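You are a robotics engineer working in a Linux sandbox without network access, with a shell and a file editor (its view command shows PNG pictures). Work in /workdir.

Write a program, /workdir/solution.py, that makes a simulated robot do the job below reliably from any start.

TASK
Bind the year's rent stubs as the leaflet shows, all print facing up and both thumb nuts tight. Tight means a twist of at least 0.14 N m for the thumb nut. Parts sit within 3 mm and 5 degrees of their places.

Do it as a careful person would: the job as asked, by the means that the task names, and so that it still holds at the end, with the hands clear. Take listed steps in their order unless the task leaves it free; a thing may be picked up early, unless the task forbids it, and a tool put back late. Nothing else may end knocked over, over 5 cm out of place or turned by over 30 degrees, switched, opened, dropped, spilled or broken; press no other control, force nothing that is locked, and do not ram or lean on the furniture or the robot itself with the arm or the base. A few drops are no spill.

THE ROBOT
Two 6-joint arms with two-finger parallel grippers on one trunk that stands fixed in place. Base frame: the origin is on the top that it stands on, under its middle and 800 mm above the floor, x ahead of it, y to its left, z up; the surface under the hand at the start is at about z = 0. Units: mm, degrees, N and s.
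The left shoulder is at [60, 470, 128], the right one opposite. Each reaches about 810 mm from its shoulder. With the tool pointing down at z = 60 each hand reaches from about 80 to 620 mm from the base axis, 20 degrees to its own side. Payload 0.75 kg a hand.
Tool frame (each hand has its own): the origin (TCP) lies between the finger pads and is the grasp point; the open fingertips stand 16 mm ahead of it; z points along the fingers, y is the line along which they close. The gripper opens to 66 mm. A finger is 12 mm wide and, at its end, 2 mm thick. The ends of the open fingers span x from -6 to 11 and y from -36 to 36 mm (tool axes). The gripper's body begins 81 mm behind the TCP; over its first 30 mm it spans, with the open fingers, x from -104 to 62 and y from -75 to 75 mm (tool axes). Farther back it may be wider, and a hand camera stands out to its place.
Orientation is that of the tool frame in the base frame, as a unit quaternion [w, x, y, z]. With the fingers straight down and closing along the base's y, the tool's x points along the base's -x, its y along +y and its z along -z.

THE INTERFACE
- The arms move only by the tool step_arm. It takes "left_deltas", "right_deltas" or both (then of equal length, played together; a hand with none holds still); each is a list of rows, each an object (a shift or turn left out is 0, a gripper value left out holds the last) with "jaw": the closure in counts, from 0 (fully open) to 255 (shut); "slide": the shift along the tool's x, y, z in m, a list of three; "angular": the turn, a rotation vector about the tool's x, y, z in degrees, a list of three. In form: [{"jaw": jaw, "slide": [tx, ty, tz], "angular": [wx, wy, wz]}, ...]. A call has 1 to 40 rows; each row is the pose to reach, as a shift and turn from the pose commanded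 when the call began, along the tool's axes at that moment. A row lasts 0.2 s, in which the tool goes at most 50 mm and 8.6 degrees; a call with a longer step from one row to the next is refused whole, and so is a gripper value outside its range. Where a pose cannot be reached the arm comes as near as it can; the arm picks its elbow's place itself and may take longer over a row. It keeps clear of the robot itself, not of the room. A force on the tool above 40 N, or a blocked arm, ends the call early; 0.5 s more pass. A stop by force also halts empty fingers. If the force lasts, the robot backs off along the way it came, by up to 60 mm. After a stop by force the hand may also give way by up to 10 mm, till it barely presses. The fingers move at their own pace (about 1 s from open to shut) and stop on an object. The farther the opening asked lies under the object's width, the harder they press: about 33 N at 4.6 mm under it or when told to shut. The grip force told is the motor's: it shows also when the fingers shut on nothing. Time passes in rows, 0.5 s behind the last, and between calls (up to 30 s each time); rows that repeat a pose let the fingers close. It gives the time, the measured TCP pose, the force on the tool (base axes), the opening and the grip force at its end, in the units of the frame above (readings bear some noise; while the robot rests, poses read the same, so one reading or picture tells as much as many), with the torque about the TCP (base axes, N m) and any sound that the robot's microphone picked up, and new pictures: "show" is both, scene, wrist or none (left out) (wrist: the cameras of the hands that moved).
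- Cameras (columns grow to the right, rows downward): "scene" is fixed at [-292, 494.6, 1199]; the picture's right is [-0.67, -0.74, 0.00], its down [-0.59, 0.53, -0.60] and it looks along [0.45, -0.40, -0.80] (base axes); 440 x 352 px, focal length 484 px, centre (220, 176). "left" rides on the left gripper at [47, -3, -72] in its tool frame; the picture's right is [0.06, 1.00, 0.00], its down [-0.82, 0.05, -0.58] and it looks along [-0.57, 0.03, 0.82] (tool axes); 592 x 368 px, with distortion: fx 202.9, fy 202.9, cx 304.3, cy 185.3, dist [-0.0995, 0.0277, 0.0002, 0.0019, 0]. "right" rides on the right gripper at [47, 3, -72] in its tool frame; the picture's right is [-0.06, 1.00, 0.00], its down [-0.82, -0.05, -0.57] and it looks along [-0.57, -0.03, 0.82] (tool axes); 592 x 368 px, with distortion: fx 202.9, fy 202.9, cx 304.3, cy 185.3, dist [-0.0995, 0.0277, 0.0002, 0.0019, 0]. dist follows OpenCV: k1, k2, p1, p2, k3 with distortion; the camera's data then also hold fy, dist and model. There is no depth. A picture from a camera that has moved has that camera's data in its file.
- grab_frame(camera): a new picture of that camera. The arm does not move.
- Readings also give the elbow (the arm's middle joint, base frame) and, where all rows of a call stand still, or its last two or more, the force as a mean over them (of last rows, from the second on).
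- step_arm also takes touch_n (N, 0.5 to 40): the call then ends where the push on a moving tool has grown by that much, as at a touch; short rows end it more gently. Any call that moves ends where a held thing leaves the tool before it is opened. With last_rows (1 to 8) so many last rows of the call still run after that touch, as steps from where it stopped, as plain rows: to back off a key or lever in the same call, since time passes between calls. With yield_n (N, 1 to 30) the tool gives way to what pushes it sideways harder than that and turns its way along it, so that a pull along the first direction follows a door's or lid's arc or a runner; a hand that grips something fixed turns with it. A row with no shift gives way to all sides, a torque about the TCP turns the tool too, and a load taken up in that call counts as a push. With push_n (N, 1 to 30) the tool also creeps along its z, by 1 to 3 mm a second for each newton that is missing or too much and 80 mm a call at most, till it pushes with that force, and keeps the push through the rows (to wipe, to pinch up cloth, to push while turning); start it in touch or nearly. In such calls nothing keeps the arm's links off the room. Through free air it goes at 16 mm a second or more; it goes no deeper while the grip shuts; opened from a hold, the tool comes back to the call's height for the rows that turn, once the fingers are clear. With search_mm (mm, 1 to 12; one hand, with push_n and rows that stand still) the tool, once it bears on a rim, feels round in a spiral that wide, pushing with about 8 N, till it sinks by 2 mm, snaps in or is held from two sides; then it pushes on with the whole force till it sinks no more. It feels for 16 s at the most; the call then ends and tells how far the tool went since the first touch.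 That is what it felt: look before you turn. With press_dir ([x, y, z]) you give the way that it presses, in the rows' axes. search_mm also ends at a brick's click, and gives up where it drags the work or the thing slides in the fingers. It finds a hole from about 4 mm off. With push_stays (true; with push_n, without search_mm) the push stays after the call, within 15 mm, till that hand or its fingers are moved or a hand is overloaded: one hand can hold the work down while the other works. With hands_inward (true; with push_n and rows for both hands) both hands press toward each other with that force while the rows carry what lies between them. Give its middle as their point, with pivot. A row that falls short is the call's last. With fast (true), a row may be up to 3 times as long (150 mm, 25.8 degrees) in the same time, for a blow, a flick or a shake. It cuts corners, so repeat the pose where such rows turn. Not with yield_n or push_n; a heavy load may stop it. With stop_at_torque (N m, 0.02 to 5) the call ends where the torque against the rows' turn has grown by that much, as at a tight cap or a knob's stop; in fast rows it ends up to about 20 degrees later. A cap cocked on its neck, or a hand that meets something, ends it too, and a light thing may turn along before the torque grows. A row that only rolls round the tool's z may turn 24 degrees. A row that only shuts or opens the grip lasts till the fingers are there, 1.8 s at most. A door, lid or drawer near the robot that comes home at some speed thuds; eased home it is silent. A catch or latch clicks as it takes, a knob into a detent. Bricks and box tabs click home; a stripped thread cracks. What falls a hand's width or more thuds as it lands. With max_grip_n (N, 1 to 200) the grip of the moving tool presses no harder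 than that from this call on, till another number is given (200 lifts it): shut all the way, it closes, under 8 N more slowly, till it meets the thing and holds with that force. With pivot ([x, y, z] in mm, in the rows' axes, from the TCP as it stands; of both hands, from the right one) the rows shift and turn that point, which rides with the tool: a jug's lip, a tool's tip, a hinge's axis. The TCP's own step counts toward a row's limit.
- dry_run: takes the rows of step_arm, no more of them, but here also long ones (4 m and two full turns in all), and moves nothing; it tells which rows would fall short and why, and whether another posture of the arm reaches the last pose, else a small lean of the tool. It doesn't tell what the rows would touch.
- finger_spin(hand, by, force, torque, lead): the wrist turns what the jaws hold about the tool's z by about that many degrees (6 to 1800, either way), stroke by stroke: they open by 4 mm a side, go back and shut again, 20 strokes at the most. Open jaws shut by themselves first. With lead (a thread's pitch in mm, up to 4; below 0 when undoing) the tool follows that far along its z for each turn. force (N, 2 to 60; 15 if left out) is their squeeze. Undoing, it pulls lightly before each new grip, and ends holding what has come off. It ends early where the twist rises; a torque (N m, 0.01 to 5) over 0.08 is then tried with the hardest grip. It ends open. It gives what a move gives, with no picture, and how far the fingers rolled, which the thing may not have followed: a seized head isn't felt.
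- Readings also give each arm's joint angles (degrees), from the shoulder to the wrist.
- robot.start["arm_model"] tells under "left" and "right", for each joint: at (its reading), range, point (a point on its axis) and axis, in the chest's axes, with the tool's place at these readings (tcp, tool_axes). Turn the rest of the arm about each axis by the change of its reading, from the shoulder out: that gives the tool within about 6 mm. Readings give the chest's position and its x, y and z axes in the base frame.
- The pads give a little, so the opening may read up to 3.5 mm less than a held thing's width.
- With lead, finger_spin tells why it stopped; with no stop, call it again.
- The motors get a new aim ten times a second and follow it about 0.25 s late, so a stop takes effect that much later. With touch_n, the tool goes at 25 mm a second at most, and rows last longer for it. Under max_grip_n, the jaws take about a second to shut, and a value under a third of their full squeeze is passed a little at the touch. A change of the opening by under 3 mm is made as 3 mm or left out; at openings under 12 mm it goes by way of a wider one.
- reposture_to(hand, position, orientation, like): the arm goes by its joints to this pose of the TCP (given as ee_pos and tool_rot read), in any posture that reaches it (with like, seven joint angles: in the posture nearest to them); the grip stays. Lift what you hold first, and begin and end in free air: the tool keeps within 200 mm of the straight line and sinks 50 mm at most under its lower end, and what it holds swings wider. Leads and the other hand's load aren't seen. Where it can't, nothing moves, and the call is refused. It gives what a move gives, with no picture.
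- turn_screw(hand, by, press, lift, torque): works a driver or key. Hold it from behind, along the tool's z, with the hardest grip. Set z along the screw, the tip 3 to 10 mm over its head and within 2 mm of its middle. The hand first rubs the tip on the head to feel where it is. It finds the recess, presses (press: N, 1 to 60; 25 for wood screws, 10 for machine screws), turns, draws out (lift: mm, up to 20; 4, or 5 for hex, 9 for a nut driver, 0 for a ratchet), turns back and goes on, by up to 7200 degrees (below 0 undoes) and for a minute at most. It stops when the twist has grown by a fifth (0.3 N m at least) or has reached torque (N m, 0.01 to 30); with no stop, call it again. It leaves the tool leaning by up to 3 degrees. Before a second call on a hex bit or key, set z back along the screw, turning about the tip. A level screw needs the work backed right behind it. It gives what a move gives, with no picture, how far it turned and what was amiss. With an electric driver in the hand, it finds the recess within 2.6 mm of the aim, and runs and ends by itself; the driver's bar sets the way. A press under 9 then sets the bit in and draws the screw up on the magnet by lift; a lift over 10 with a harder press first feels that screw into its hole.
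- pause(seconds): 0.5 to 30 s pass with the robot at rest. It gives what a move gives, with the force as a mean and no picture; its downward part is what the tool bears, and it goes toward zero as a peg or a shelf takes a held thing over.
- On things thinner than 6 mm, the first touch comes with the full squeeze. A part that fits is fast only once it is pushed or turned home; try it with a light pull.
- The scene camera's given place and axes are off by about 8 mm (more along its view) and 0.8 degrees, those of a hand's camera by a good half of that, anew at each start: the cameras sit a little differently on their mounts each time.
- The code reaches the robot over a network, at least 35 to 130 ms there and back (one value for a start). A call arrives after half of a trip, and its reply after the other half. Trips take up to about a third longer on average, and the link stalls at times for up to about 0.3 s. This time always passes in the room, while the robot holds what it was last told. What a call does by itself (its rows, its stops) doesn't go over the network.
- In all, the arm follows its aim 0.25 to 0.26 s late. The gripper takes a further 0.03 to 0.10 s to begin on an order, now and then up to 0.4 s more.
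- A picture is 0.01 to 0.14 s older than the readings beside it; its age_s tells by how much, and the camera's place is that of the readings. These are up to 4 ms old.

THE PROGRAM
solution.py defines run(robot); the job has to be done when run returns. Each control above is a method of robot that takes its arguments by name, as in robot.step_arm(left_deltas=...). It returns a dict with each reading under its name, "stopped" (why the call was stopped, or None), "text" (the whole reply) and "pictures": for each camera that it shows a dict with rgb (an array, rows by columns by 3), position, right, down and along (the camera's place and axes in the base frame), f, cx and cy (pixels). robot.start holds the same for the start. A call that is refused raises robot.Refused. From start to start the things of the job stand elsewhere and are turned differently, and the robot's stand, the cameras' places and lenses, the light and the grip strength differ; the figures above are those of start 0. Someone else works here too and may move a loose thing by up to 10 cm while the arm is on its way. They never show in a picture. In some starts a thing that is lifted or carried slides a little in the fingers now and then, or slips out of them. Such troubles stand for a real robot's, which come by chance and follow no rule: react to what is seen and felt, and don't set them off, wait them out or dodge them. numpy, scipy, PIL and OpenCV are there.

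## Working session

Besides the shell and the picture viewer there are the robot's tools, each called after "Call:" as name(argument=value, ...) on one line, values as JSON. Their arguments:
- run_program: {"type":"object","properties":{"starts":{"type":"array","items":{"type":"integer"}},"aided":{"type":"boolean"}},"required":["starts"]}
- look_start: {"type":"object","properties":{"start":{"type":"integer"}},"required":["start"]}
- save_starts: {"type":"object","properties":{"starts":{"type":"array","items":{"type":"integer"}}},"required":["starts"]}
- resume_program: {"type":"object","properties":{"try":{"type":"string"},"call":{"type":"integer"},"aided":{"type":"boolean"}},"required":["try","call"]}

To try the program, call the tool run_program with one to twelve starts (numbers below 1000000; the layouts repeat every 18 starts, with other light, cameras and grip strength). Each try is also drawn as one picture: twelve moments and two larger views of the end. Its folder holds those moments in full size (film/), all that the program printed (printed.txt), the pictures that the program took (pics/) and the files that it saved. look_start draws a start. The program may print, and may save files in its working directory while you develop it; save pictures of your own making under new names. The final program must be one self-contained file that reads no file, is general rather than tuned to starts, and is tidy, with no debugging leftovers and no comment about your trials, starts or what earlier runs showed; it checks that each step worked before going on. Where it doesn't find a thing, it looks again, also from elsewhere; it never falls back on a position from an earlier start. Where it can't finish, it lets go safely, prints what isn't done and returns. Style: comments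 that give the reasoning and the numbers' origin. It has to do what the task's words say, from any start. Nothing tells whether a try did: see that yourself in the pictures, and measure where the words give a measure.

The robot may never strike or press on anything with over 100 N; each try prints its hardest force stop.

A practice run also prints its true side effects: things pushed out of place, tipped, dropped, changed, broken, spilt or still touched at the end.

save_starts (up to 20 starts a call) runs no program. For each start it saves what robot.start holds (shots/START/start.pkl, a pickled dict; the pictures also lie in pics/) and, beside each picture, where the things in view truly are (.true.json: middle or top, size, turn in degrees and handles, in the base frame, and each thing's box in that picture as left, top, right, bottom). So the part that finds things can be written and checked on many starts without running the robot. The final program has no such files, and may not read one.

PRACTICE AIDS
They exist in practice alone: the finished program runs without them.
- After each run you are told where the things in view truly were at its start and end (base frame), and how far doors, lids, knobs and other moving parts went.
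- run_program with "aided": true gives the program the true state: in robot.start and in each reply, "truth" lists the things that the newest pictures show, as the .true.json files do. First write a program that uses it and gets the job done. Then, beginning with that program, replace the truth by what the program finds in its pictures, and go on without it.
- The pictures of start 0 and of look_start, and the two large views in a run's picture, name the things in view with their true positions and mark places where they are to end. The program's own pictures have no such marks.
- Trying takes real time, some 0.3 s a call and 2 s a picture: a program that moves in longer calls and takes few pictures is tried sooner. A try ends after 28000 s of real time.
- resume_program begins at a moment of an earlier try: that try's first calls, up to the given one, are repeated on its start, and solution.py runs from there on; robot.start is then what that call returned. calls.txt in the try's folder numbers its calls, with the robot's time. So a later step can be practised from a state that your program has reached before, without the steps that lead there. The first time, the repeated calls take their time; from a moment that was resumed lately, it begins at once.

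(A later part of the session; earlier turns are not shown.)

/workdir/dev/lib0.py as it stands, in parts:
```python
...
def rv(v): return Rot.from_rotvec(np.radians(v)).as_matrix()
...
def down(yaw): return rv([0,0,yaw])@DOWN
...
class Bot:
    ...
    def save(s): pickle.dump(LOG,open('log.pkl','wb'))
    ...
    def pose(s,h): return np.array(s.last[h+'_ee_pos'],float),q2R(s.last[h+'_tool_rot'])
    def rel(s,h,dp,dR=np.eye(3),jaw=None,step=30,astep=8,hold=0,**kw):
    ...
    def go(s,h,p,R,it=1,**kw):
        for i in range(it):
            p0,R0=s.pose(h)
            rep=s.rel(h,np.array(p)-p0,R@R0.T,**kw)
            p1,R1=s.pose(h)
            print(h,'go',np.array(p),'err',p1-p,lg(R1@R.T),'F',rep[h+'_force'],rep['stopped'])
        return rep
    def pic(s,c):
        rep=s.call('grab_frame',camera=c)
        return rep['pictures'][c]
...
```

View /workdir/pics/a.png

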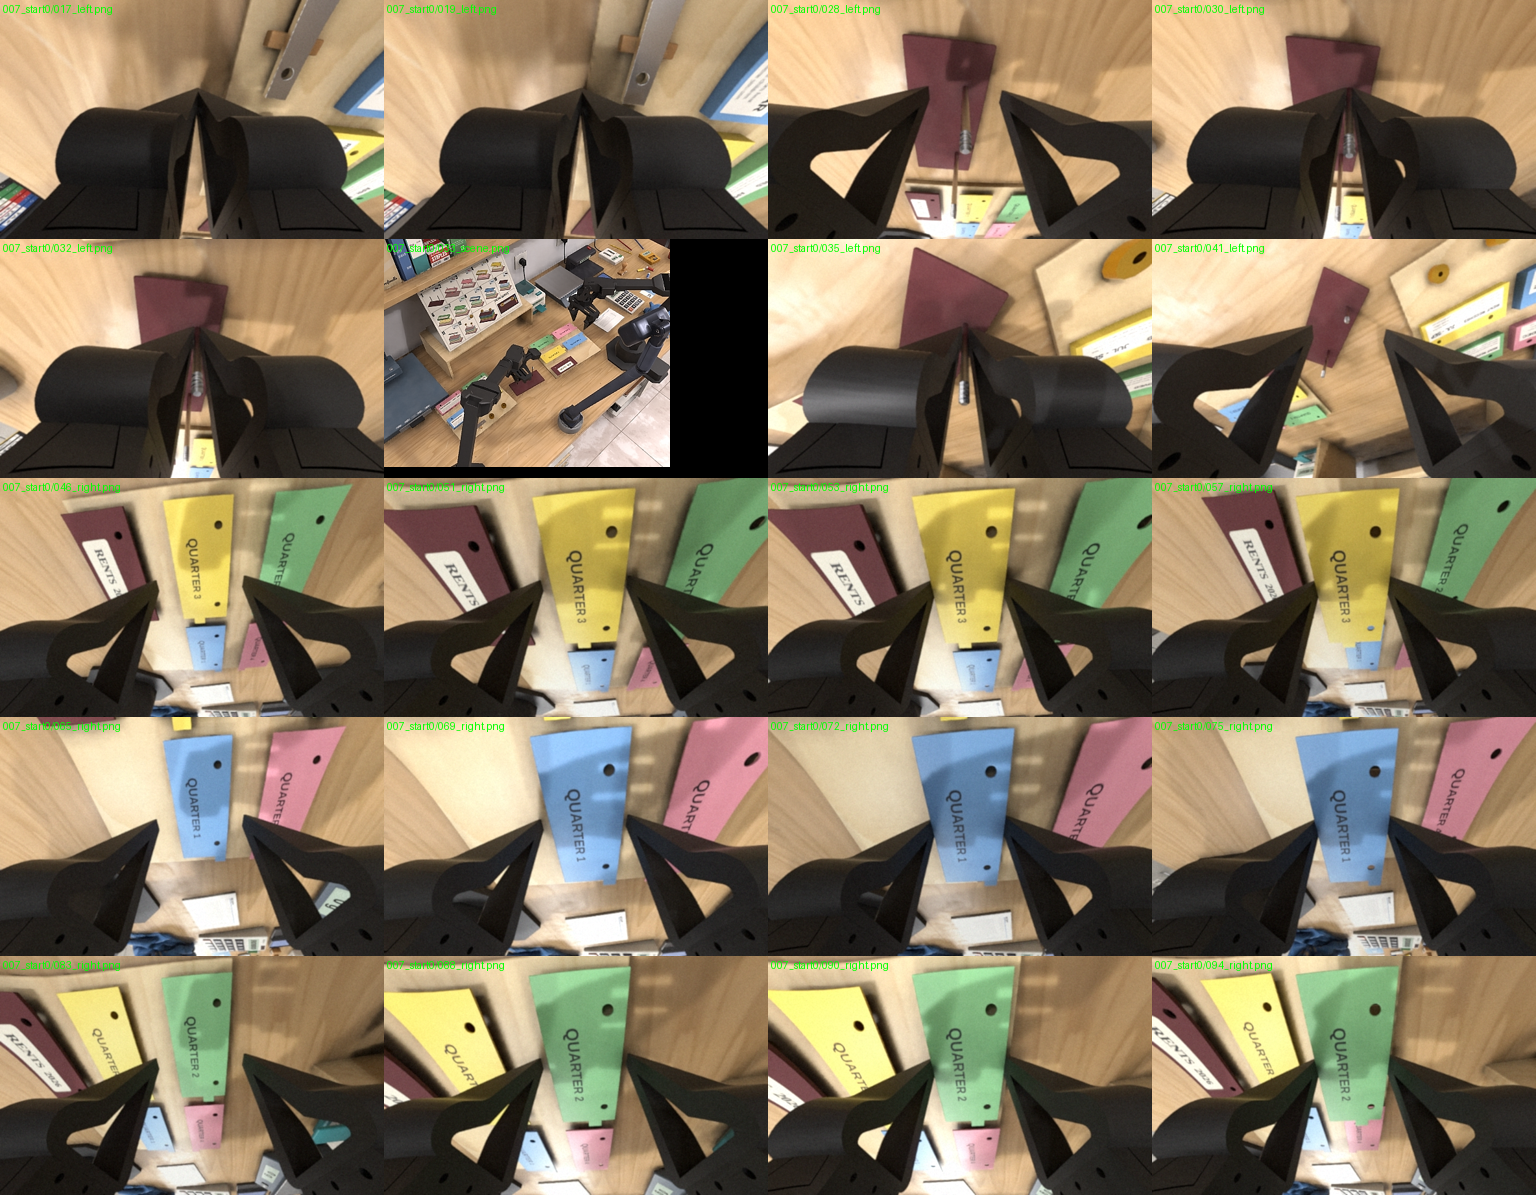

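```bash
cd /workdir && ls && ls dev runs && cat dev/lib0.py
```

```text
dev
pics
runs
shots
solution.py
start0
dev:
ba.py
ba_006_start0.pkl
ba_006_start16.pkl
crop.py
e1.py
e2.py
e3.py
e4.py
e5.py
fit_006_start0.pkl
fit_006_start16.pkl
fitall.py
kinfit.py
lib0.py
mont.py
plot.py
t.py
vis0.py

runs:
003_start0
004_start0
005_start0
006_start0
006_start10
006_start16
007_start0
import numpy as np, cv2, pickle, time, os
from scipy.spatial.transform import Rotation as Rot
np.set_printoptions(precision=2, suppress=True, linewidth=160)
def q2R(q): return Rot.from_quat([q[1],q[2],q[3],q[0]]).as_matrix()
def rv(v): return Rot.from_rotvec(np.radians(v)).as_matrix()
def lg(R): return np.degrees(Rot.from_matrix(R).as_rotvec())
DOWN=np.diag([-1.,1,-1])
def down(yaw): return rv([0,0,yaw])@DOWN
LOG=[]
class Bot:
    def __init__(s,robot):
        s.r=robot; s.last=robot.start; s.rec('start',{},robot.start)
        s.cmd={h:s.pose(h) for h in ('left','right')}
    def rec(s,name,kw,rep):
        LOG.append((name,kw,rep))
    def save(s): pickle.dump(LOG,open('log.pkl','wb'))
    def call(s,name,**kw):
        rep=getattr(s.r,name)(**kw)
        s.rec(name,kw,rep)
        if 'left_ee_pos' in rep: s.last=rep
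        return rep
    def pose(s,h): return np.array(s.last[h+'_ee_pos'],float),q2R(s.last[h+'_tool_rot'])
    def rel(s,h,dp,dR=np.eye(3),jaw=None,step=30,astep=8,hold=0,**kw):
        p,R=s.pose(h)
        t=R.T@np.array(dp,float); w=R.T@lg(dR)
        n=max(1,int(np.ceil(max(np.linalg.norm(t)/step,np.linalg.norm(w)/astep))))
        rows=[dict(slide=list(t*(i+1)/n/1000),angular=list(w*(i+1)/n)) for i in range(n)]
        rows+= [dict(rows[-1]) for _ in range(hold)]
        if jaw is not None:
            for r in rows: r['jaw']=int(jaw)
        return s.call('step_arm',**{h+'_deltas':rows},**kw)
    def go(s,h,p,R,it=1,**kw):
        for i in range(it):
            p0,R0=s.pose(h)
            rep=s.rel(h,np.array(p)-p0,R@R0.T,**kw)
            p1,R1=s.pose(h)
            print(h,'go',np.array(p),'err',p1-p,lg(R1@R.T),'F',rep[h+'_force'],rep['stopped'])
        return rep
    def pic(s,c):
        rep=s.call('grab_frame',camera=c)
        return rep['pictures'][c]
IDX=[0,1,3,4,5,6]
class Kin:
    def __init__(s,start,h):
        m=start['arm_model'][h]
        s.at=np.array(m['at'])[IDX]; s.pt=np.array(m['point'])[IDX]+np.array(start['chest position'])
        s.ax=np.array(m['axis'])[IDX]; s.ax/=np.linalg.norm(s.ax,axis=1)[:,None]
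        s.tcp=np.array(m['tcp'])+np.array(start['chest position'])
        U,_,V=np.linalg.svd(np.array(m['tool_axes']).T); s.R=U@V
    def fk(s,q,jac=False):
        R=np.eye(3); t=np.zeros(3); A=[];P=[]
        for a,p,d in zip(s.ax,s.pt,np.array(q)-s.at):
            A.append(R@a); P.append(R@p+t)
            Ri=rv(a*d); t=t+R@(p-Ri@p); R=R@Ri
        pos=R@s.tcp+t
        if not jac: return pos,R@s.R
        J=np.array([np.r_[np.radians(np.cross(a,pos-p)),a] for a,p in zip(A,P)]).T
        return pos,R@s.R,J
    def ik(s,p,R,q):
        q=np.array(q,float)
        for i in range(30):
            p0,R0,J=s.fk(q,True)
            d=np.linalg.solve(J,np.r_[p-p0,lg(R@R0.T)]); m=np.abs(d).max()
            q+=d*min(1,15/max(m,1e-9))
            if m<1e-4: break
        return q
    def read(s,rep,h):
        q=np.array(rep[h+'_joint angles'])[IDX]
        p0,R0,J=s.fk(q,True)
        e=np.r_[np.array(rep[h+'_ee_pos'])-p0,lg(q2R(rep[h+'_tool_rot'])@R0.T)]
        W=np.r_[[1/.06]*3,[1/.04]*3]
        A=np.vstack([J*W[:,None],np.eye(6)/.03])
        return q+np.linalg.lstsq(A,np.r_[e*W,np.zeros(6)],rcond=None)[0]
```

```bash
cd /workdir && cat dev/vis0.py && cat dev/kinfit.py && cat dev/e5.py
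```

```text
import sys; sys.path.insert(0,'/workdir/dev')
from lib0 import *
from scipy.ndimage import map_coordinates
CENT={'wood':(0.21,-0.27),'white':(0.02,-0.04),'pink':(0.42,0.07),'maroon':(0.55,0.04),'green':(-0.31,-0.33),'blue':(-0.25,0.22),'yellow':(0.09,-0.70),'brass':(0.28,-1.15)}
def classes(rgb):
    im=cv2.GaussianBlur(rgb,(0,0),0.8).astype(np.float32)+2
    a=np.log(im[...,0]/im[...,1]); b=np.log(im[...,2]/im[...,1]); v=im.max(2)
    lit=v>42
    M={}
    M['red']=lit&(a+0.9*b>0.25)&(a>0.2)
    M['green']=lit&(a<-0.12)&(b<-0.12)
    M['blue']=lit&(a<-0.1)&(b>0.1)
    M['yellow']=lit&(b+1.3*a<-0.25)&(b<-0.35)&(a>-0.1)
    M['dark']=(v<75)&(np.abs(a)<0.22)&(b>-0.45)
    return M
class Pic:
    def __init__(s,p):
        s.rgb=p['rgb']; s.f=p['f']; s.c=np.array([p['cx'],p['cy']]); s.d=np.array(p['dist'])
        s.R0=np.array([p['right'],p['down'],p['along']]).T; U,_,V=np.linalg.svd(s.R0); s.R0=U@V
        s.p0=np.array(p['position'],float); s.R=s.R0.copy(); s.p=s.p0.copy()
        s.M=classes(s.rgb); s.im=s.rgb.astype(np.float32)
    def pc(s,Y,f=None,c=None,d=None):
        f=s.f if f is None else f; c=s.c if c is None else c; d=s.d if d is None else d
        z=np.maximum(Y[...,2],1e-3); x=Y[...,0]/z; y=Y[...,1]/z; r=x*x+y*y
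        k=1+d[0]*r+d[1]*r*r
        return np.stack([x*k+2*d[2]*x*y+d[3]*(r+2*x*x),y*k+d[2]*(r+2*y*y)+2*d[3]*x*y],-1)*f+c
    def proj(s,X,R=None,p=None):
        return s.pc((X-(s.p if p is None else p))@(s.R if R is None else R))
    def inside(s,u,m=2):
        return (u[...,0]>m)&(u[...,0]<s.im.shape[1]-1-m)&(u[...,1]>m)&(u[...,1]<s.im.shape[0]-1-m)
    def samp(s,img,u):
        sh=u.shape[:-1]; u=u.reshape(1,-1,2).astype(np.float32)
        out=[cv2.remap(img,u[:,i:i+30000],None,cv2.INTER_LINEAR,borderMode=cv2.BORDER_REPLICATE) for i in range(0,u.shape[1],30000)]
        return np.concatenate(out,1).reshape(sh+img.shape[2:])
DIM={'back':(150,68,0,4),'block':(120,52,8,19),'divider':(120,52,15,17),'cover':(120,52,15,18)}
def objs_from_truth(truth):
    O=[]; cols={'block':['red','yellow','green','blue'],'divider':['red','yellow','green','blue']}
    for t in truth:
        k=t['name'].split()[-1]
        if k in DIM:
            col=cols[k].pop(0) if k in cols else 'red'
            c=np.array(t['centre'][:2]); y=t['yaw']
            if k=='divider': c=c-4.5*np.array([np.cos(np.radians(y)),np.sin(np.radians(y))])
            O.append(dict(kind=k,col=col,pose=np.r_[c,y],true=np.r_[c,y]))
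    return O
def toW(pose,X): return X@rv([0,0,pose[2]]).T+np.r_[pose[:2],0]
def silhouette(o,cam,step=5):
    L,W,z0,z1=DIM[o['kind']]; c=rv([0,0,-o['pose'][2]])@(cam-np.r_[o['pose'][:2],0])
    X=[];N=[];S=[]
    for ax,h,g in ((0,L/2,W/2),(1,W/2,L/2)):
        for sg in (1,-1):
            if o['kind']=='divider' and ax==0 and sg==1: continue
            t=np.arange(-g+3,g-2.9,step); P=np.zeros((len(t),3)); P[:,ax]=sg*h; P[:,1-ax]=t
            low=sg*c[ax]>h; P[:,2]=z0 if low else z1
            n=np.zeros((len(t),3)); n[:,ax]=sg
            X.append(P);N.append(n);S+= [low]*len(t)
    return np.vstack(X),np.vstack(N),np.array(S)
def measure(P,o,r):
    X,N,S=silhouette(o,P.p); Xw=toW(o['pose'],X); Nw=N@rv([0,0,o['pose'][2]]).T
    u=P.proj(Xw); t=P.proj(Xw+np.cross([0,0,1],Nw))-u; t/=np.linalg.norm(t,axis=1)[:,None]+1e-9
    n=np.c_[t[:,1],-t[:,0]]; n*=np.sign(((P.proj(Xw+Nw)-u)*n).sum(1))[:,None]
    Y=(Xw-P.p)@P.R
    ok=P.inside(u,5)&(Y[:,2]>30)&(np.hypot(Y[:,0],Y[:,1])<1.7*Y[:,2])
    if not ok.any(): return None
    X,N,S,u,t,n=X[ok],N[ok],S[ok],u[ok],t[ok],n[ok]
    d=np.arange(-r-4,r+4.01,0.5)
    U=u[:,None,None]+d[None,:,None,None]*n[:,None,None]+np.array([-1.5,-.5,.5,1.5])[None,None,:,None]*t[:,None,None]
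    m=P.samp(P.M[o['col']].astype(np.float32),U).mean(2); c=P.samp(P.im,U).mean(2); dk=P.samp(P.M['dark'].astype(np.float32),U).mean(2)
    k=np.arange(8,len(d)-8)
    sc=np.stack([m[:,i-5:i].mean(1)-m[:,i+1:i+6].mean(1) for i in k],1)-0.1*np.abs(d[k])/r
    i=k[sc.argmax(1)]; ok=sc.max(1)>0.6; a=np.arange(len(i))
    w=c[a[:,None],i[:,None]+np.arange(-8,9)]
    ok&=dk[a[:,None],i[:,None]+np.arange(2,9)].max(1)<0.3
    # chroma profile: linear in RGB and blind to shading of the outside colour
    ci=w[:,1:4].mean(1); co=w[:,-4:-1].mean(1)
    e=ci-co*((ci*co).sum(1)/(co*co).sum(1))[:,None]
    pr=(w*e[:,None]).sum(2)/(ci*e).sum(1)[:,None]
    off=d[i]+(np.clip(pr[:,3:-3],-.2,1.2).sum(1)-5.5)*0.5
    return dict(X=X[ok],N=N[ok],S=S[ok],u=(u+n*off[:,None])[ok],n=n[ok])
def coarse(P,O):
    X=[];C=[];Wt=[]
    for o in O:
        L,W,z0,z1=DIM[o['kind']]
        for g,w in ((-3,1),(9,-1)):
            t=np.linspace(-1,1,7)
            Q=np.vstack([np.c_[t*(L/2+g),0*t+sg*(W/2+g)] for sg in (1,-1)]+[np.c_[0*t[::2]+sg*(L/2+g),t[::2]*(W/2+g)] for sg in (1,-1)])
            X.append(toW(o['pose'],np.c_[Q,np.full(len(Q),z1)])); C+=[list(P.M).index(o['col'])]*len(Q); Wt+=[w*(1 if w>0 else .5)]*len(Q)
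    X=np.vstack(X);C=np.array(C);Wt=np.array(Wt)
    M=np.stack([cv2.GaussianBlur(m.astype(np.float32),(0,0),2.5) for m in P.M.values()])
    def score(R,p):
        Y=(X-p)@R; u=P.pc(Y); ok=P.inside(u,1)&(Y[:,2]>30)&(np.hypot(Y[:,0],Y[:,1])<1.7*Y[:,2]); u=u[ok].round().astype(int)
        return (M[C[ok],u[:,1],u[:,0]]*Wt[ok]).sum()
    best=max(((score(P.R@rv([a,b,c]),P.p),(a,b,c)) for a in np.arange(-8,8.1,1.33) for b in np.arange(-8,8.1,1.33) for c in (-4,0,4)))
    P.R=P.R@rv(best[1]); s0=best[0]; rs=np.random.RandomState(0)
    for i in range(1500):
        k=rs.choice([1,.4]); dp=rs.randn(3)*3*k
        R=P.R@rv(rs.randn(3)*.7*k); 
        if i%2: R=rv(np.degrees(np.cross(dp,P.R[:,2]))/max(P.p[2],50)*.8)@R
        s1=score(R,P.p+dp)
        if s1>s0: s0=s1;P.R=R;P.p=P.p+dp
    return s0
def fitcam(P,O,ranges=(8,5,3,2)):
    for r in ranges:
        ms=[(o,measure(P,o,r)) for o in O]; ms=[(o,m) for o,m in ms if m is not None and len(m['X'])>4]
        if not ms: return None
        X=np.vstack([toW(o['pose'],m['X']) for o,m in ms]); u=np.vstack([m['u'] for o,m in ms]); n=np.vstack([m['n'] for o,m in ms])
        for it in range(5):
            f=lambda x:((P.proj(X,rv(x[3:])@P.R,P.p+x[:3])-u)*n).sum(1)
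            e=f(np.zeros(6)); J=np.array([(f(d*1e-2)-e)/1e-2 for d in np.eye(6)]).T
            w=1/(1+(e/(r*.3))**2); H=J.T@(J*w[:,None])+np.eye(6)*1e-2
            x=-np.linalg.solve(H,J.T@(w*e)); P.R=rv(x[3:])@P.R; P.p=P.p+x[:3]
    P.ms=ms; P.H=H
    return len(e),np.median(np.abs(e))
def draw(P,O,sc=2):
    im=cv2.resize(P.rgb,None,fx=sc,fy=sc,interpolation=cv2.INTER_CUBIC)
    for o in O:
        X,_,_=silhouette(o,P.p); Xw=toW(o['pose'],X); Y=(Xw-P.p)@P.R
        for u in P.proj(Xw)[(Y[:,2]>30)&(np.hypot(Y[:,0],Y[:,1])<1.7*Y[:,2])]: cv2.circle(im,tuple(((u+.5)*sc-.5).round().astype(int).tolist()),1,(0,255,255),-1)
    for o,m in getattr(P,'ms',[]):
        for u in m['u']: cv2.circle(im,tuple(((u+.5)*sc-.5).round().astype(int).tolist()),1,(255,0,0),-1)
    return im
import sys; sys.path.insert(0,'dev')
from vis0 import *
from scipy.optimize import least_squares
for run in ('006_start0','006_start16'):
  O,PS,st=pickle.load(open(f'dev/ba_{run}.pkl','rb'))
  for h in ('left','right'):
    K=Kin(st,h); D=[]
    for P in PS:
        if P.h!=h: continue
        q=K.read(P.rep,h); p,R,J=K.fk(q,True)
        C=np.linalg.inv(P.H+1e-4*np.eye(6))*.5+np.diag([.3**2]*3+[.08**2]*3)
        D.append((q,R.T@(P.p0-p),R.T@P.R0,P,np.linalg.cholesky(np.linalg.inv(C)).T,J))
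    mp=np.mean([d[1] for d in D],0); mR=Rot.from_matrix([d[2] for d in D]).mean().as_matrix()
    def resid(x,raw=False):
        out=[]
        for q,_,_,P,W,J in D:
            s2=np.sin(np.radians(q[1]+11.3)); s4=np.sin(np.radians(q[1]+q[2])); s6=np.sin(np.radians(q[1]+q[2]+q[4]))
            dq=x[:6]+np.array([0,x[12]*(s2+.6*s4),x[13]*s4,0,x[14]*s6,0])+x[21:27]*(q-[55,15,80,0,80,90])/57.3
            p,R=K.fk(q+dq); A=rv([0,0,q[0]*(-1 if h=='left' else 1)])
            p=p+A@x[15:18]+np.r_[x[18:20],0]
            e=np.r_[P.p-(p+R@(mp+x[6:9])),lg(P.R@(R@rv(x[9:12])@mR).T)]
            out.append(e if raw else W@e)
        return np.array(out) if raw else np.concatenate(out)
    for name,sg in (('off+mount',[3]*6+[6]*3+[.5]*3+[0]*15),('+sag',[3]*6+[6]*3+[.5]*3+[2]*3+[0]*12),('+shift',[3]*6+[6]*3+[.5]*3+[2]*3+[10]*3+[0]*9),('+base',[3]*6+[6]*3+[.5]*3+[2]*3+[0,0,10,10,10]+[0]*7),('base nosag',[3]*6+[6]*3+[.5]*3+[0]*3+[0,0,10,10,10]+[0]*7),('all',[3]*6+[6]*3+[.5]*3+[2]*3+[10]*5+[0]+[1]*6)):
        sg=np.array(sg,float); on=sg>0
        def f(y):
            x=np.zeros(27); x[on]=y; return np.r_[resid(x),y/sg[on]]
        r=least_squares(f,np.zeros(on.sum()),loss='soft_l1',f_scale=2); x=np.zeros(27); x[on]=r.x; E=resid(x,True)
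        print(run,h,name,'cost %.0f'%r.cost,'med',np.median(np.abs(E),0))
        if name in('+base','all'): print('    ',x)
def run(robot):
    b=Bot(robot); h='left'
    def txt(): print('   ',' | '.join(l for l in b.last['text'].split('\n') if not l.startswith(('left_','right_','chest','time')) and 'allow a turn' not in l), b.last[h+'_width'], b.last[h+'_finger_force'])
    b.go('right',[250,-300,200],down(-90))
    for j in (20,40,60,100,150,200,230,255):
        b.rel(h,[0,0,0],jaw=j); print(j,b.last['left_width'],b.last['left_finger_force'],b.last['time_s'])
    b.go(h,[180,242,60],down(-90)); b.go(h,[180,242,21],down(-90),it=3); b.pic(h)
    b.rel(h,[30,0,0],step=3,touch_n=14); txt(); print(b.pose(h)[0],b.last['left_force']); b.pic(h)
    b.rel(h,[-10,0,0]); b.rel(h,[0,0,120],jaw=60)
    # binder by a post
    P=np.array([264,-3])+rv([0,0,-99])[:2,:2]@[-40,15]
    b.go(h,[*P,130],down(-99)); b.go(h,[*P,40],down(-99),it=3); b.pic(h)
    b.rel(h,[0,0,0],jaw=255,max_grip_n=15); txt(); b.pic(h)
    b.rel(h,[0,0,15]); b.pic(h); txt(); b.pic('scene')
    b.go(h,[215,35,52],down(-99+60),step=10,astep=5); b.pic(h); txt()
    b.go(h,[215,35,40],down(-99+60),it=2)
    b.rel(h,[0,0,0],jaw=60); txt(); b.rel(h,[0,0,100]); b.pic(h); b.go(h,[250,300,200],down(-90))
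    h='right'
    for P,g in (([290.5,-190.5],4),([276.5,-325.5],10),([373.5,-199.5],30)):
        b.go(h,[*P,60],rv([-2.5,-1.8,0])@down(-96+7),it=2); b.pic(h)
        b.go(h,[*P,24],rv([-2.5,-1.8,0])@down(-96+7),it=3,step=8); b.pic(h)
        b.rel(h,[0,0,0],jaw=255,max_grip_n=g); txt(); b.pic(h)
        b.rel(h,[0,0,0],hold=4); txt()
        b.rel(h,[0,0,40]); txt(); b.pic(h)
        b.go(h,[*P,26],rv([-2.5,-1.8,0])@down(-96+7),it=2,step=8)
        b.rel(h,[0,0,0],jaw=0); txt(); b.rel(h,[0,0,40])
    b.save()
```

View /workdir/start0/pics/000_scene.png

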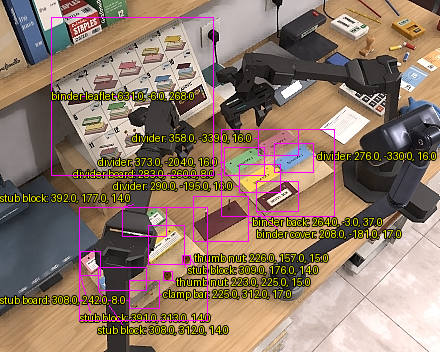

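```bash
cd /workdir && ls runs/007_start0 runs/007_start0/pics | head -80; ls runs/006_start0/pics | wc -l; cat dev/mont.py dev/crop.py; cat dev/ba.py; python -c "
import pickle
s=pickle.load(open('shots/0/start.pkl','rb'))
print(s.keys()); print(s['arm_model']); print({k:{a:(b if a!='rgb' else b.shape) for a,b in v.items()} for k,v in s['pictures'].items()})
print(s['text'])
"
```

```text
runs/007_start0:
calls.txt
film
film.png
log.pkl
pics
printed.txt
solution.py

runs/007_start0/pics:
000_left.json
000_left.png
000_right.json
000_right.png
000_scene.json
000_scene.png
017_left.json
017_left.png
019_left.json
019_left.png
028_left.json
028_left.png
030_left.json
030_left.png
032_left.json
032_left.png
033_scene.json
033_scene.png
035_left.json
035_left.png
041_left.json
041_left.png
046_right.json
046_right.png
051_right.json
051_right.png
053_right.json
053_right.png
057_right.json
057_right.png
065_right.json
065_right.png
069_right.json
069_right.png
072_right.json
072_right.png
075_right.json
075_right.png
083_right.json
083_right.png
088_right.json
088_right.png
090_right.json
090_right.png
094_right.json
094_right.png
0
import sys,glob
from PIL import Image, ImageDraw
# usage: mont.py out cols scale rot files...
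out=sys.argv[1]; cols=int(sys.argv[2]); sc=float(sys.argv[3]); rot=int(sys.argv[4]); fs=sys.argv[5:]
ims=[]
for f in fs:
    im=Image.open(f).convert('RGB')
    if rot: im=im.rotate(rot,expand=True)
    im=im.resize((int(im.width*sc),int(im.height*sc)),Image.BICUBIC)
    ImageDraw.Draw(im).text((3,3),'/'.join(f.split('/')[-3::2]),fill=(0,255,0))
    ims.append(im)
W=max(i.width for i in ims);H=max(i.height for i in ims)
m=Image.new('RGB',(W*cols,H*((len(ims)+cols-1)//cols)))
for i,im in enumerate(ims): m.paste(im,((i%cols)*W,(i//cols)*H))
m.save(out)
import sys
from PIL import Image, ImageDraw
# usage: crop.py out scale file x0 y0 x1 y1 [file ...]
out=sys.argv[1]; sc=float(sys.argv[2]); a=sys.argv[3:]
ims=[]
for i in range(0,len(a),5):
    b=tuple(int(v) for v in a[i+1:i+5])
    im=Image.open(a[i]).convert('RGB').crop(b); ims.append(im.resize((int(im.width*sc),int(im.height*sc)),Image.BICUBIC))
m=Image.new('RGB',(sum(i.width for i in ims),max(i.height for i in ims)));x=0
for im in ims: m.paste(im,(x,0)); x+=im.width
m.save(out)
import sys; sys.path.insert(0,'dev')
from vis0 import *
import vis0
O,PS,st=pickle.load(open(f'dev/fit_{sys.argv[1]}.pkl','rb'))
for P in PS:
    P.rgb=cv2.imdecode(P.rgb,1); P.im=((P.rgb/255.)**2.2*255).astype(np.float32); P.M=classes(P.rgb)
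kinds=list(DIM)
# globals: per cam f,cx,cy,k1,k2 (10); per kind dL,dW,dz0,dz1,bias px (20); obj poses
ng=10+20+3*len(O); g=np.zeros(ng)
sig=np.r_[[.01,.01,.01,1e-5,1e-5]*2,[.3,.3,.3,1.5,.5]+[.3,.3,.3,.3,.5]*3,[.4,.4,.4]*len(O)]
def res(P,g,x):
    c=g[:5] if P.h=='left' else g[5:10]; E=[]
    R=rv(x[3:])@P.R; p=P.p+x[:3]
    for o,m in P.ms:
        i=[id(a) for a in O].index(id(o)); k=g[10+5*kinds.index(o['kind']):][:5]
        X=m['X']+m['N']*np.r_[k[:2]/2,0]; X[:,2]+=np.where(m['S'],k[2],k[3])
        u=P.pc((toW(o['true']+g[30+3*i:33+3*i],X)-p)@R,P.f0+c[0],P.c0+c[1:3],P.d0+np.r_[c[3:5],0,0,0])
        E.append(((u-m['u'])*m['n']).sum(1)+k[4])
    return np.concatenate(E)
for P in PS: P.f0,P.c0,P.d0=P.f,P.c.copy(),P.d.copy()
for it in range(4):
    H=np.diag(1/sig**2); b=-g/sig**2; keep=[]; allE=[]
    for P in PS:
        e=res(P,g,np.zeros(6)); allE.append(e)
        Jx=np.array([(res(P,g,d*1e-3)-e)/1e-3 for d in np.eye(6)]).T
        Jg=np.array([(res(P,g+d*1e-3,np.zeros(6))-e)/1e-3 for d in np.eye(ng)]).T
        w=1/(1+(e/.4)**2)/.6**2
        A=Jx.T@(Jx*w[:,None]); B=Jx.T@(Jg*w[:,None]); bx=-Jx.T@(w*e); Ai=np.linalg.inv(A); P.H=A
        H+=Jg.T@(Jg*w[:,None])-B.T@Ai@B; b+=-Jg.T@(w*e)-B.T@Ai@bx; keep.append((Ai,B,bx))
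    dg=np.linalg.solve(H,b); g+=dg
    for P,(Ai,B,bx) in zip(PS,keep):
        x=Ai@(bx-B@dg); P.R=rv(x[3:])@P.R; P.p=P.p+x[:3]
    print(it,np.median(np.abs(np.concatenate(allE))))
    if it==1:
        for i,o in enumerate(O): o['pose']=o['true']+g[30+3*i:33+3*i]
        for P in PS:
            c=g[:5] if P.h=='left' else g[5:10]; P.f,P.c,P.d=P.f0+c[0],P.c0+c[1:3],P.d0+np.r_[c[3:5],0,0,0]
            ms=[(o,measure(P,o,2)) for o in O if np.linalg.norm(np.r_[o['pose'][:2],0]-P.p)<(230 if o['kind']=='block' else 500)]; P.ms=[(o,m) for o,m in ms if m is not None and len(m['X'])>4] or P.ms
sd=np.sqrt(np.diag(np.linalg.inv(H)))
np.set_printoptions(precision=3)
print('cams',g[:10],sd[:5]); 
for i,k in enumerate(kinds): print(k,g[10+5*i:15+5*i],sd[10+5*i:15+5*i])
print(g[30:].reshape(-1,3).T)
for i,o in enumerate(O): o['pose']=o['true']+g[30+3*i:33+3*i]
for P in PS:
    c=g[:5] if P.h=='left' else g[5:10]; P.f,P.c,P.d=P.f0+c[0],P.c0+c[1:3],P.d0+np.r_[c[3:5],0,0,0]
    P.im=None; P.M=None; P.rgb=cv2.imencode('.png',P.rgb)[1]
pickle.dump((O,PS,st),open(f'dev/ba_{sys.argv[1]}.pkl','wb'))
dict_keys(['stopped', 'text', 'time_s', 'left_ee_pos', 'left_tool_rot', 'left_force', 'left_ft_torque', 'left_width', 'left_finger_force', 'left_joint angles', 'left_elbow', 'right_ee_pos', 'right_tool_rot', 'right_force', 'right_ft_torque', 'right_width', 'right_finger_force', 'right_joint angles', 'right_elbow', 'chest position', 'chest axes', 'pictures', 'arm_model'])
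{'left': {'at': [53.18, 25.81, 0.0, 46.94, 0.03, 108.73, 52.69], 'range': [[-175.0, 175.0], [-104.0, 70.0], [0.0, 0.0], [2.0, 178.0], [-175.0, 175.0], [-105.0, 126.0], [-175.0, 175.0]], 'point': [[60.0, 470.0, -48.0], [60.0, 470.0, 0.0], [60.0, 470.0, 0.0], [170.4, 322.5, 244.2], [284.9, 169.6, 303.5], [342.1, 93.2, 333.2], [340.4, 95.3, 228.5]], 'axis': [[0.0, 0.0, -1.0], [0.8005, 0.5993, 0.0], [0.0, 0.0, 0.0], [0.8005, 0.5993, 0.0], [-0.5723, 0.7645, -0.2966], [0.8006, 0.5992, -0.0005], [0.0158, -0.0203, 0.9997]], 'slides': [False, False, False, False, False, False, False], 'tcp': [339.0, 97.2, 133.5], 'tool_axes': [[-0.9999, 0.0077, 0.0152], [0.008, 0.9998, 0.0202], [-0.015, 0.0203, -0.9997]]}, 'right': {'at': [51.05, 12.47, 0.0, 68.35, 0.05, 100.52, 50.7], 'range': [[-175.0, 175.0], [-104.0, 70.0], [0.0, 0.0], [2.0, 178.0], [-175.0, 175.0], [-105.0, 126.0], [-175.0, 175.0]], 'point': [[60.0, -470.0, -48.0], [60.0, -470.0, 0.0], [60.0, -470.0, 0.0], [137.3, -374.4, 280.1], [261.4, -220.9, 312.0], [323.4, -144.1, 328.0], [321.8, -145.9, 223.3]], 'axis': [[0.0, 0.0, 1.0], [-0.7777, 0.6286, 0.0], [0.0, 0.0, 0.0], [-0.7777, 0.6286, 0.0], [0.6205, 0.7678, 0.1595], [-0.7778, 0.6285, 0.0008], [-0.0154, -0.0177, -0.9997]], 'slides': [False, False, False, False, False, False, False], 'tcp': [320.4, -147.6, 128.3], 'tool_axes': [[-0.9999, -0.0054, 0.0147], [-0.0057, 0.9998, -0.0176], [-0.0146, -0.0177, -0.9997]]}}
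{'scene': {'position': array([-292. ,  494.6, 1199. ]), 'right': array([-0.6703, -0.7421,  0.    ]), 'down': array([-0.5921,  0.5348, -0.6029]), 'along': array([ 0.4474, -0.4041, -0.7979]), 'f': 483.6, 'cx': 220.0, 'cy': 176.0, 'age_s': 0.119, 'rgb': (352, 440, 3)}, 'right': {'position': array([ 274.1, -144.4,  328.4]), 'right': array([ 0.0563,  0.9983, -0.0177]), 'down': array([ 0.8245, -0.0366,  0.5645]), 'along': array([ 0.563 , -0.0464, -0.8252]), 'f': 202.9, 'cx': 304.3, 'cy': 185.3, 'fy': 202.9, 'dist': array([-0.0995,  0.0277,  0.0002,  0.0019,  0.    ]), 'model': 'radial', 'age_s': 0.044, 'rgb': (368, 592, 3)}, 'left': {'position': array([292.8,  92.6, 333.3]), 'right': array([-0.0498,  0.9985,  0.0222]), 'down': array([0.825 , 0.0286, 0.5644]), 'along': array([ 0.5629,  0.0464, -0.8252]), 'f': 202.9, 'cx': 304.3, 'cy': 185.3, 'fy': 202.9, 'dist': array([-0.0995,  0.0277,  0.0002,  0.0019,  0.    ]), 'model': 'radial', 'age_s': 0.049, 'rgb': (368, 592, 3)}}
time_s: 0.0
left_ee_pos: [338.9, 97.1, 261.6]
left_tool_rot: [-0.008, 0.004, 1.0, 0.011]
left_force: [-0.2, 0.1, 0.6]
left_ft_torque: [-0.02, 0.0, -0.01]
left_width: 65.9
left_finger_force: 0.1
left_joint angles: [53.2, 25.8, 0.0, 46.9, 0.0, 108.7, 52.7]
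left_elbow: [169.9, 321.8, 372.0]
right_ee_pos: [320.3, -147.8, 256.4]
right_tool_rot: [-0.007, -0.003, 1.0, -0.009]
right_force: [0.1, 0.0, -0.1]
right_ft_torque: [0.04, -0.01, -0.03]
right_width: 65.9
right_finger_force: 0.1
right_joint angles: [51.1, 12.5, 0.0, 68.4, 0.0, 100.5, 50.7]
right_elbow: [136.8, -373.9, 408.0]
chest position: [-0.0, 0.0, 128.0]
chest axes: [[1.0, -0.0002, 0.0], [0.0002, 1.0, 0.0], [0.0, 0.0, 1.0]]ls: cannot access 'runs/006_start0/pics': No such file or directory
```

View /workdir/start0/pics/000_left.png

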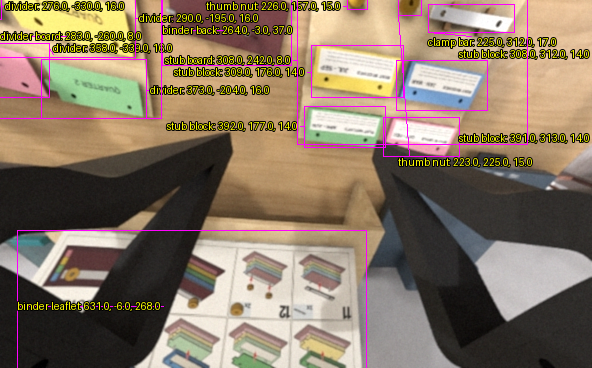

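```bash
cd /workdir && python dev/mont.py /tmp/m.png 3 1 0 runs/007_start0/pics/0{28_left,30_left,41_left,46_right,51_right,57_right}.png
```

```text
(no output)
```

View /tmp/m.png

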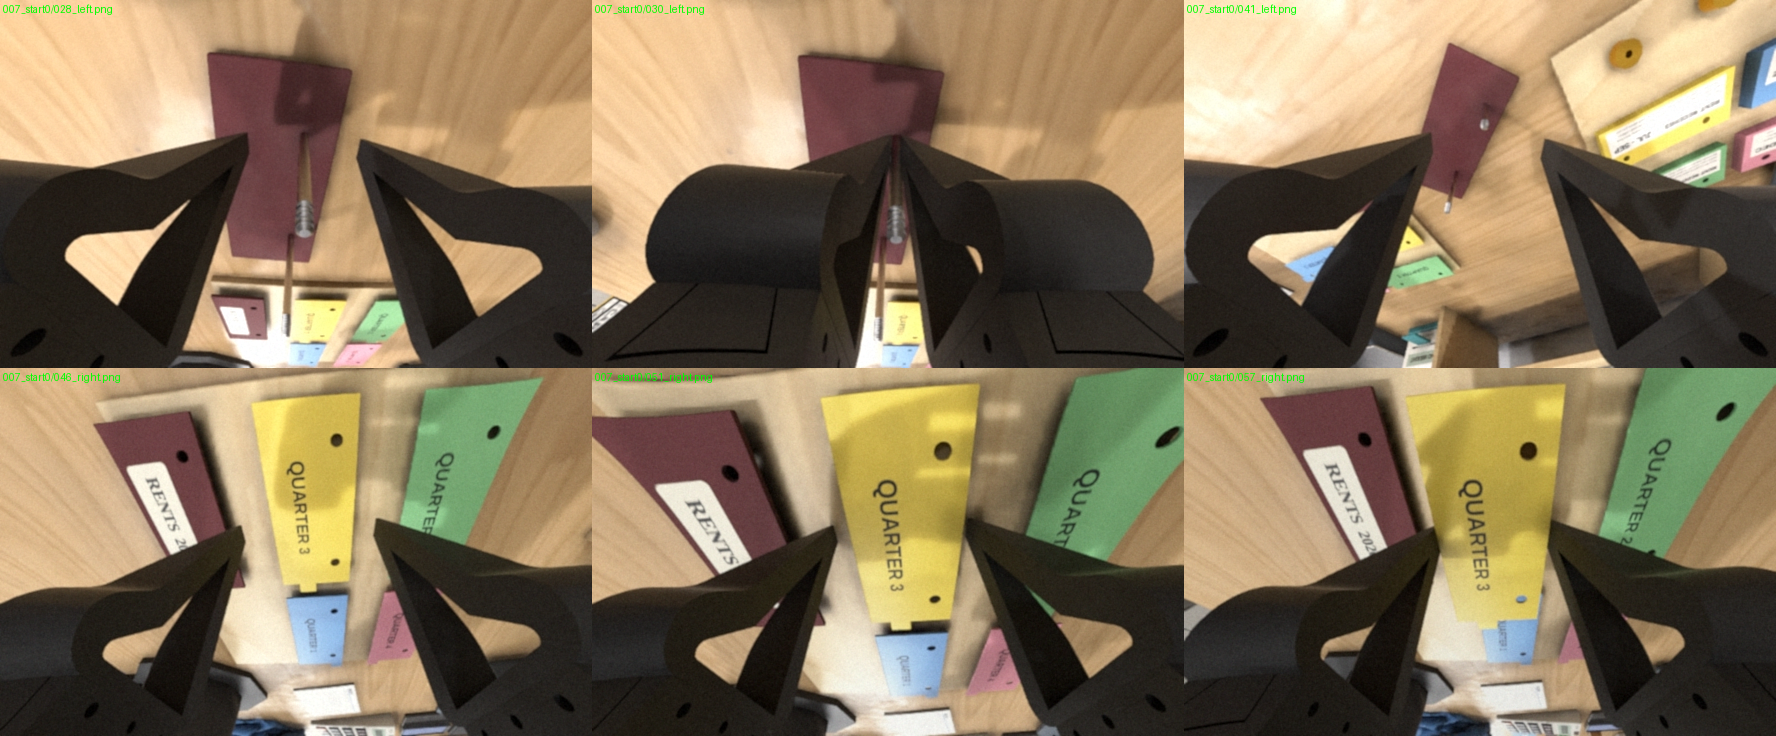

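```bash
cd /workdir && cat > dev/e6.py <<'EOF'
def run(robot):
    b=Bot(robot)
    import builtins
    P=builtins.print; builtins.print=lambda *a,**k:None
    # left tool horizontal, pointing to -y, closing axis vertical
    z=np.array([0.25,-1.,0]); z/=np.linalg.norm(z); y=np.array([0,0,1.]); x=np.cross(y,z)
    RL=np.array([x,y,z]).T
    b.go('right',[280,-130,150],down(-90))
    b.go('left',[250,200,260],down(0))
    b.go('left',[220,20,240],RL,it=2)
    P(b.pose('left'),b.last['left_joint angles'])
    for yaw in (-76,14,104):
        b.go('right',[270,-150,150],down(yaw),it=2); b.pic('left'); P(b.pose('right')[0])
    b.rel('right',[0,0,0],jaw=255); b.pic('left')
    b.rel('right',[0,0,0],jaw=0)
    b.go('left',[250,200,260],down(0))
    h='right'
    Q=[290.5,-190.5]; R=rv([-2.5,-1.8,0])@down(-96+7)
    b.go(h,[*Q,150],down(0)); b.go(h,[*Q,60],R,it=2)
    b.go(h,[*Q,27],R,it=3,step=8)
    b.rel(h,[0,0,0],jaw=255,max_grip_n=8)
    b.rel(h,[0,0,50]); b.rel(h,[-80,30,0]); b.pic(h)
    b.go(h,[*Q,77],R,it=2); b.go(h,[*Q,28],R,it=2,step=8); b.rel(h,[0,0,0],jaw=0); b.rel(h,[0,0,100]); b.go(h,[250,-300,200],down(-90))
    h='left'
    Q=np.array([264,-3])+rv([0,0,-99])[:2,:2]@[-40,15]
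    b.go(h,[*Q,130],down(-99),jaw=100); b.go(h,[*Q,35],down(-99),it=3)
    b.rel(h,[0,0,0],jaw=255,max_grip_n=200); P(b.last['left_finger_force'])
    b.go(h,[150,15,37],down(-9),step=6,astep=5); b.pic(h)
    b.rel(h,[0,0,0],jaw=60); b.rel(h,[0,0,100]); b.pic(h); b.go(h,[250,300,200],down(-90))
    b.save()
EOF
cat dev/lib0.py dev/e6.py > solution.py
```

```text
(no output)
```

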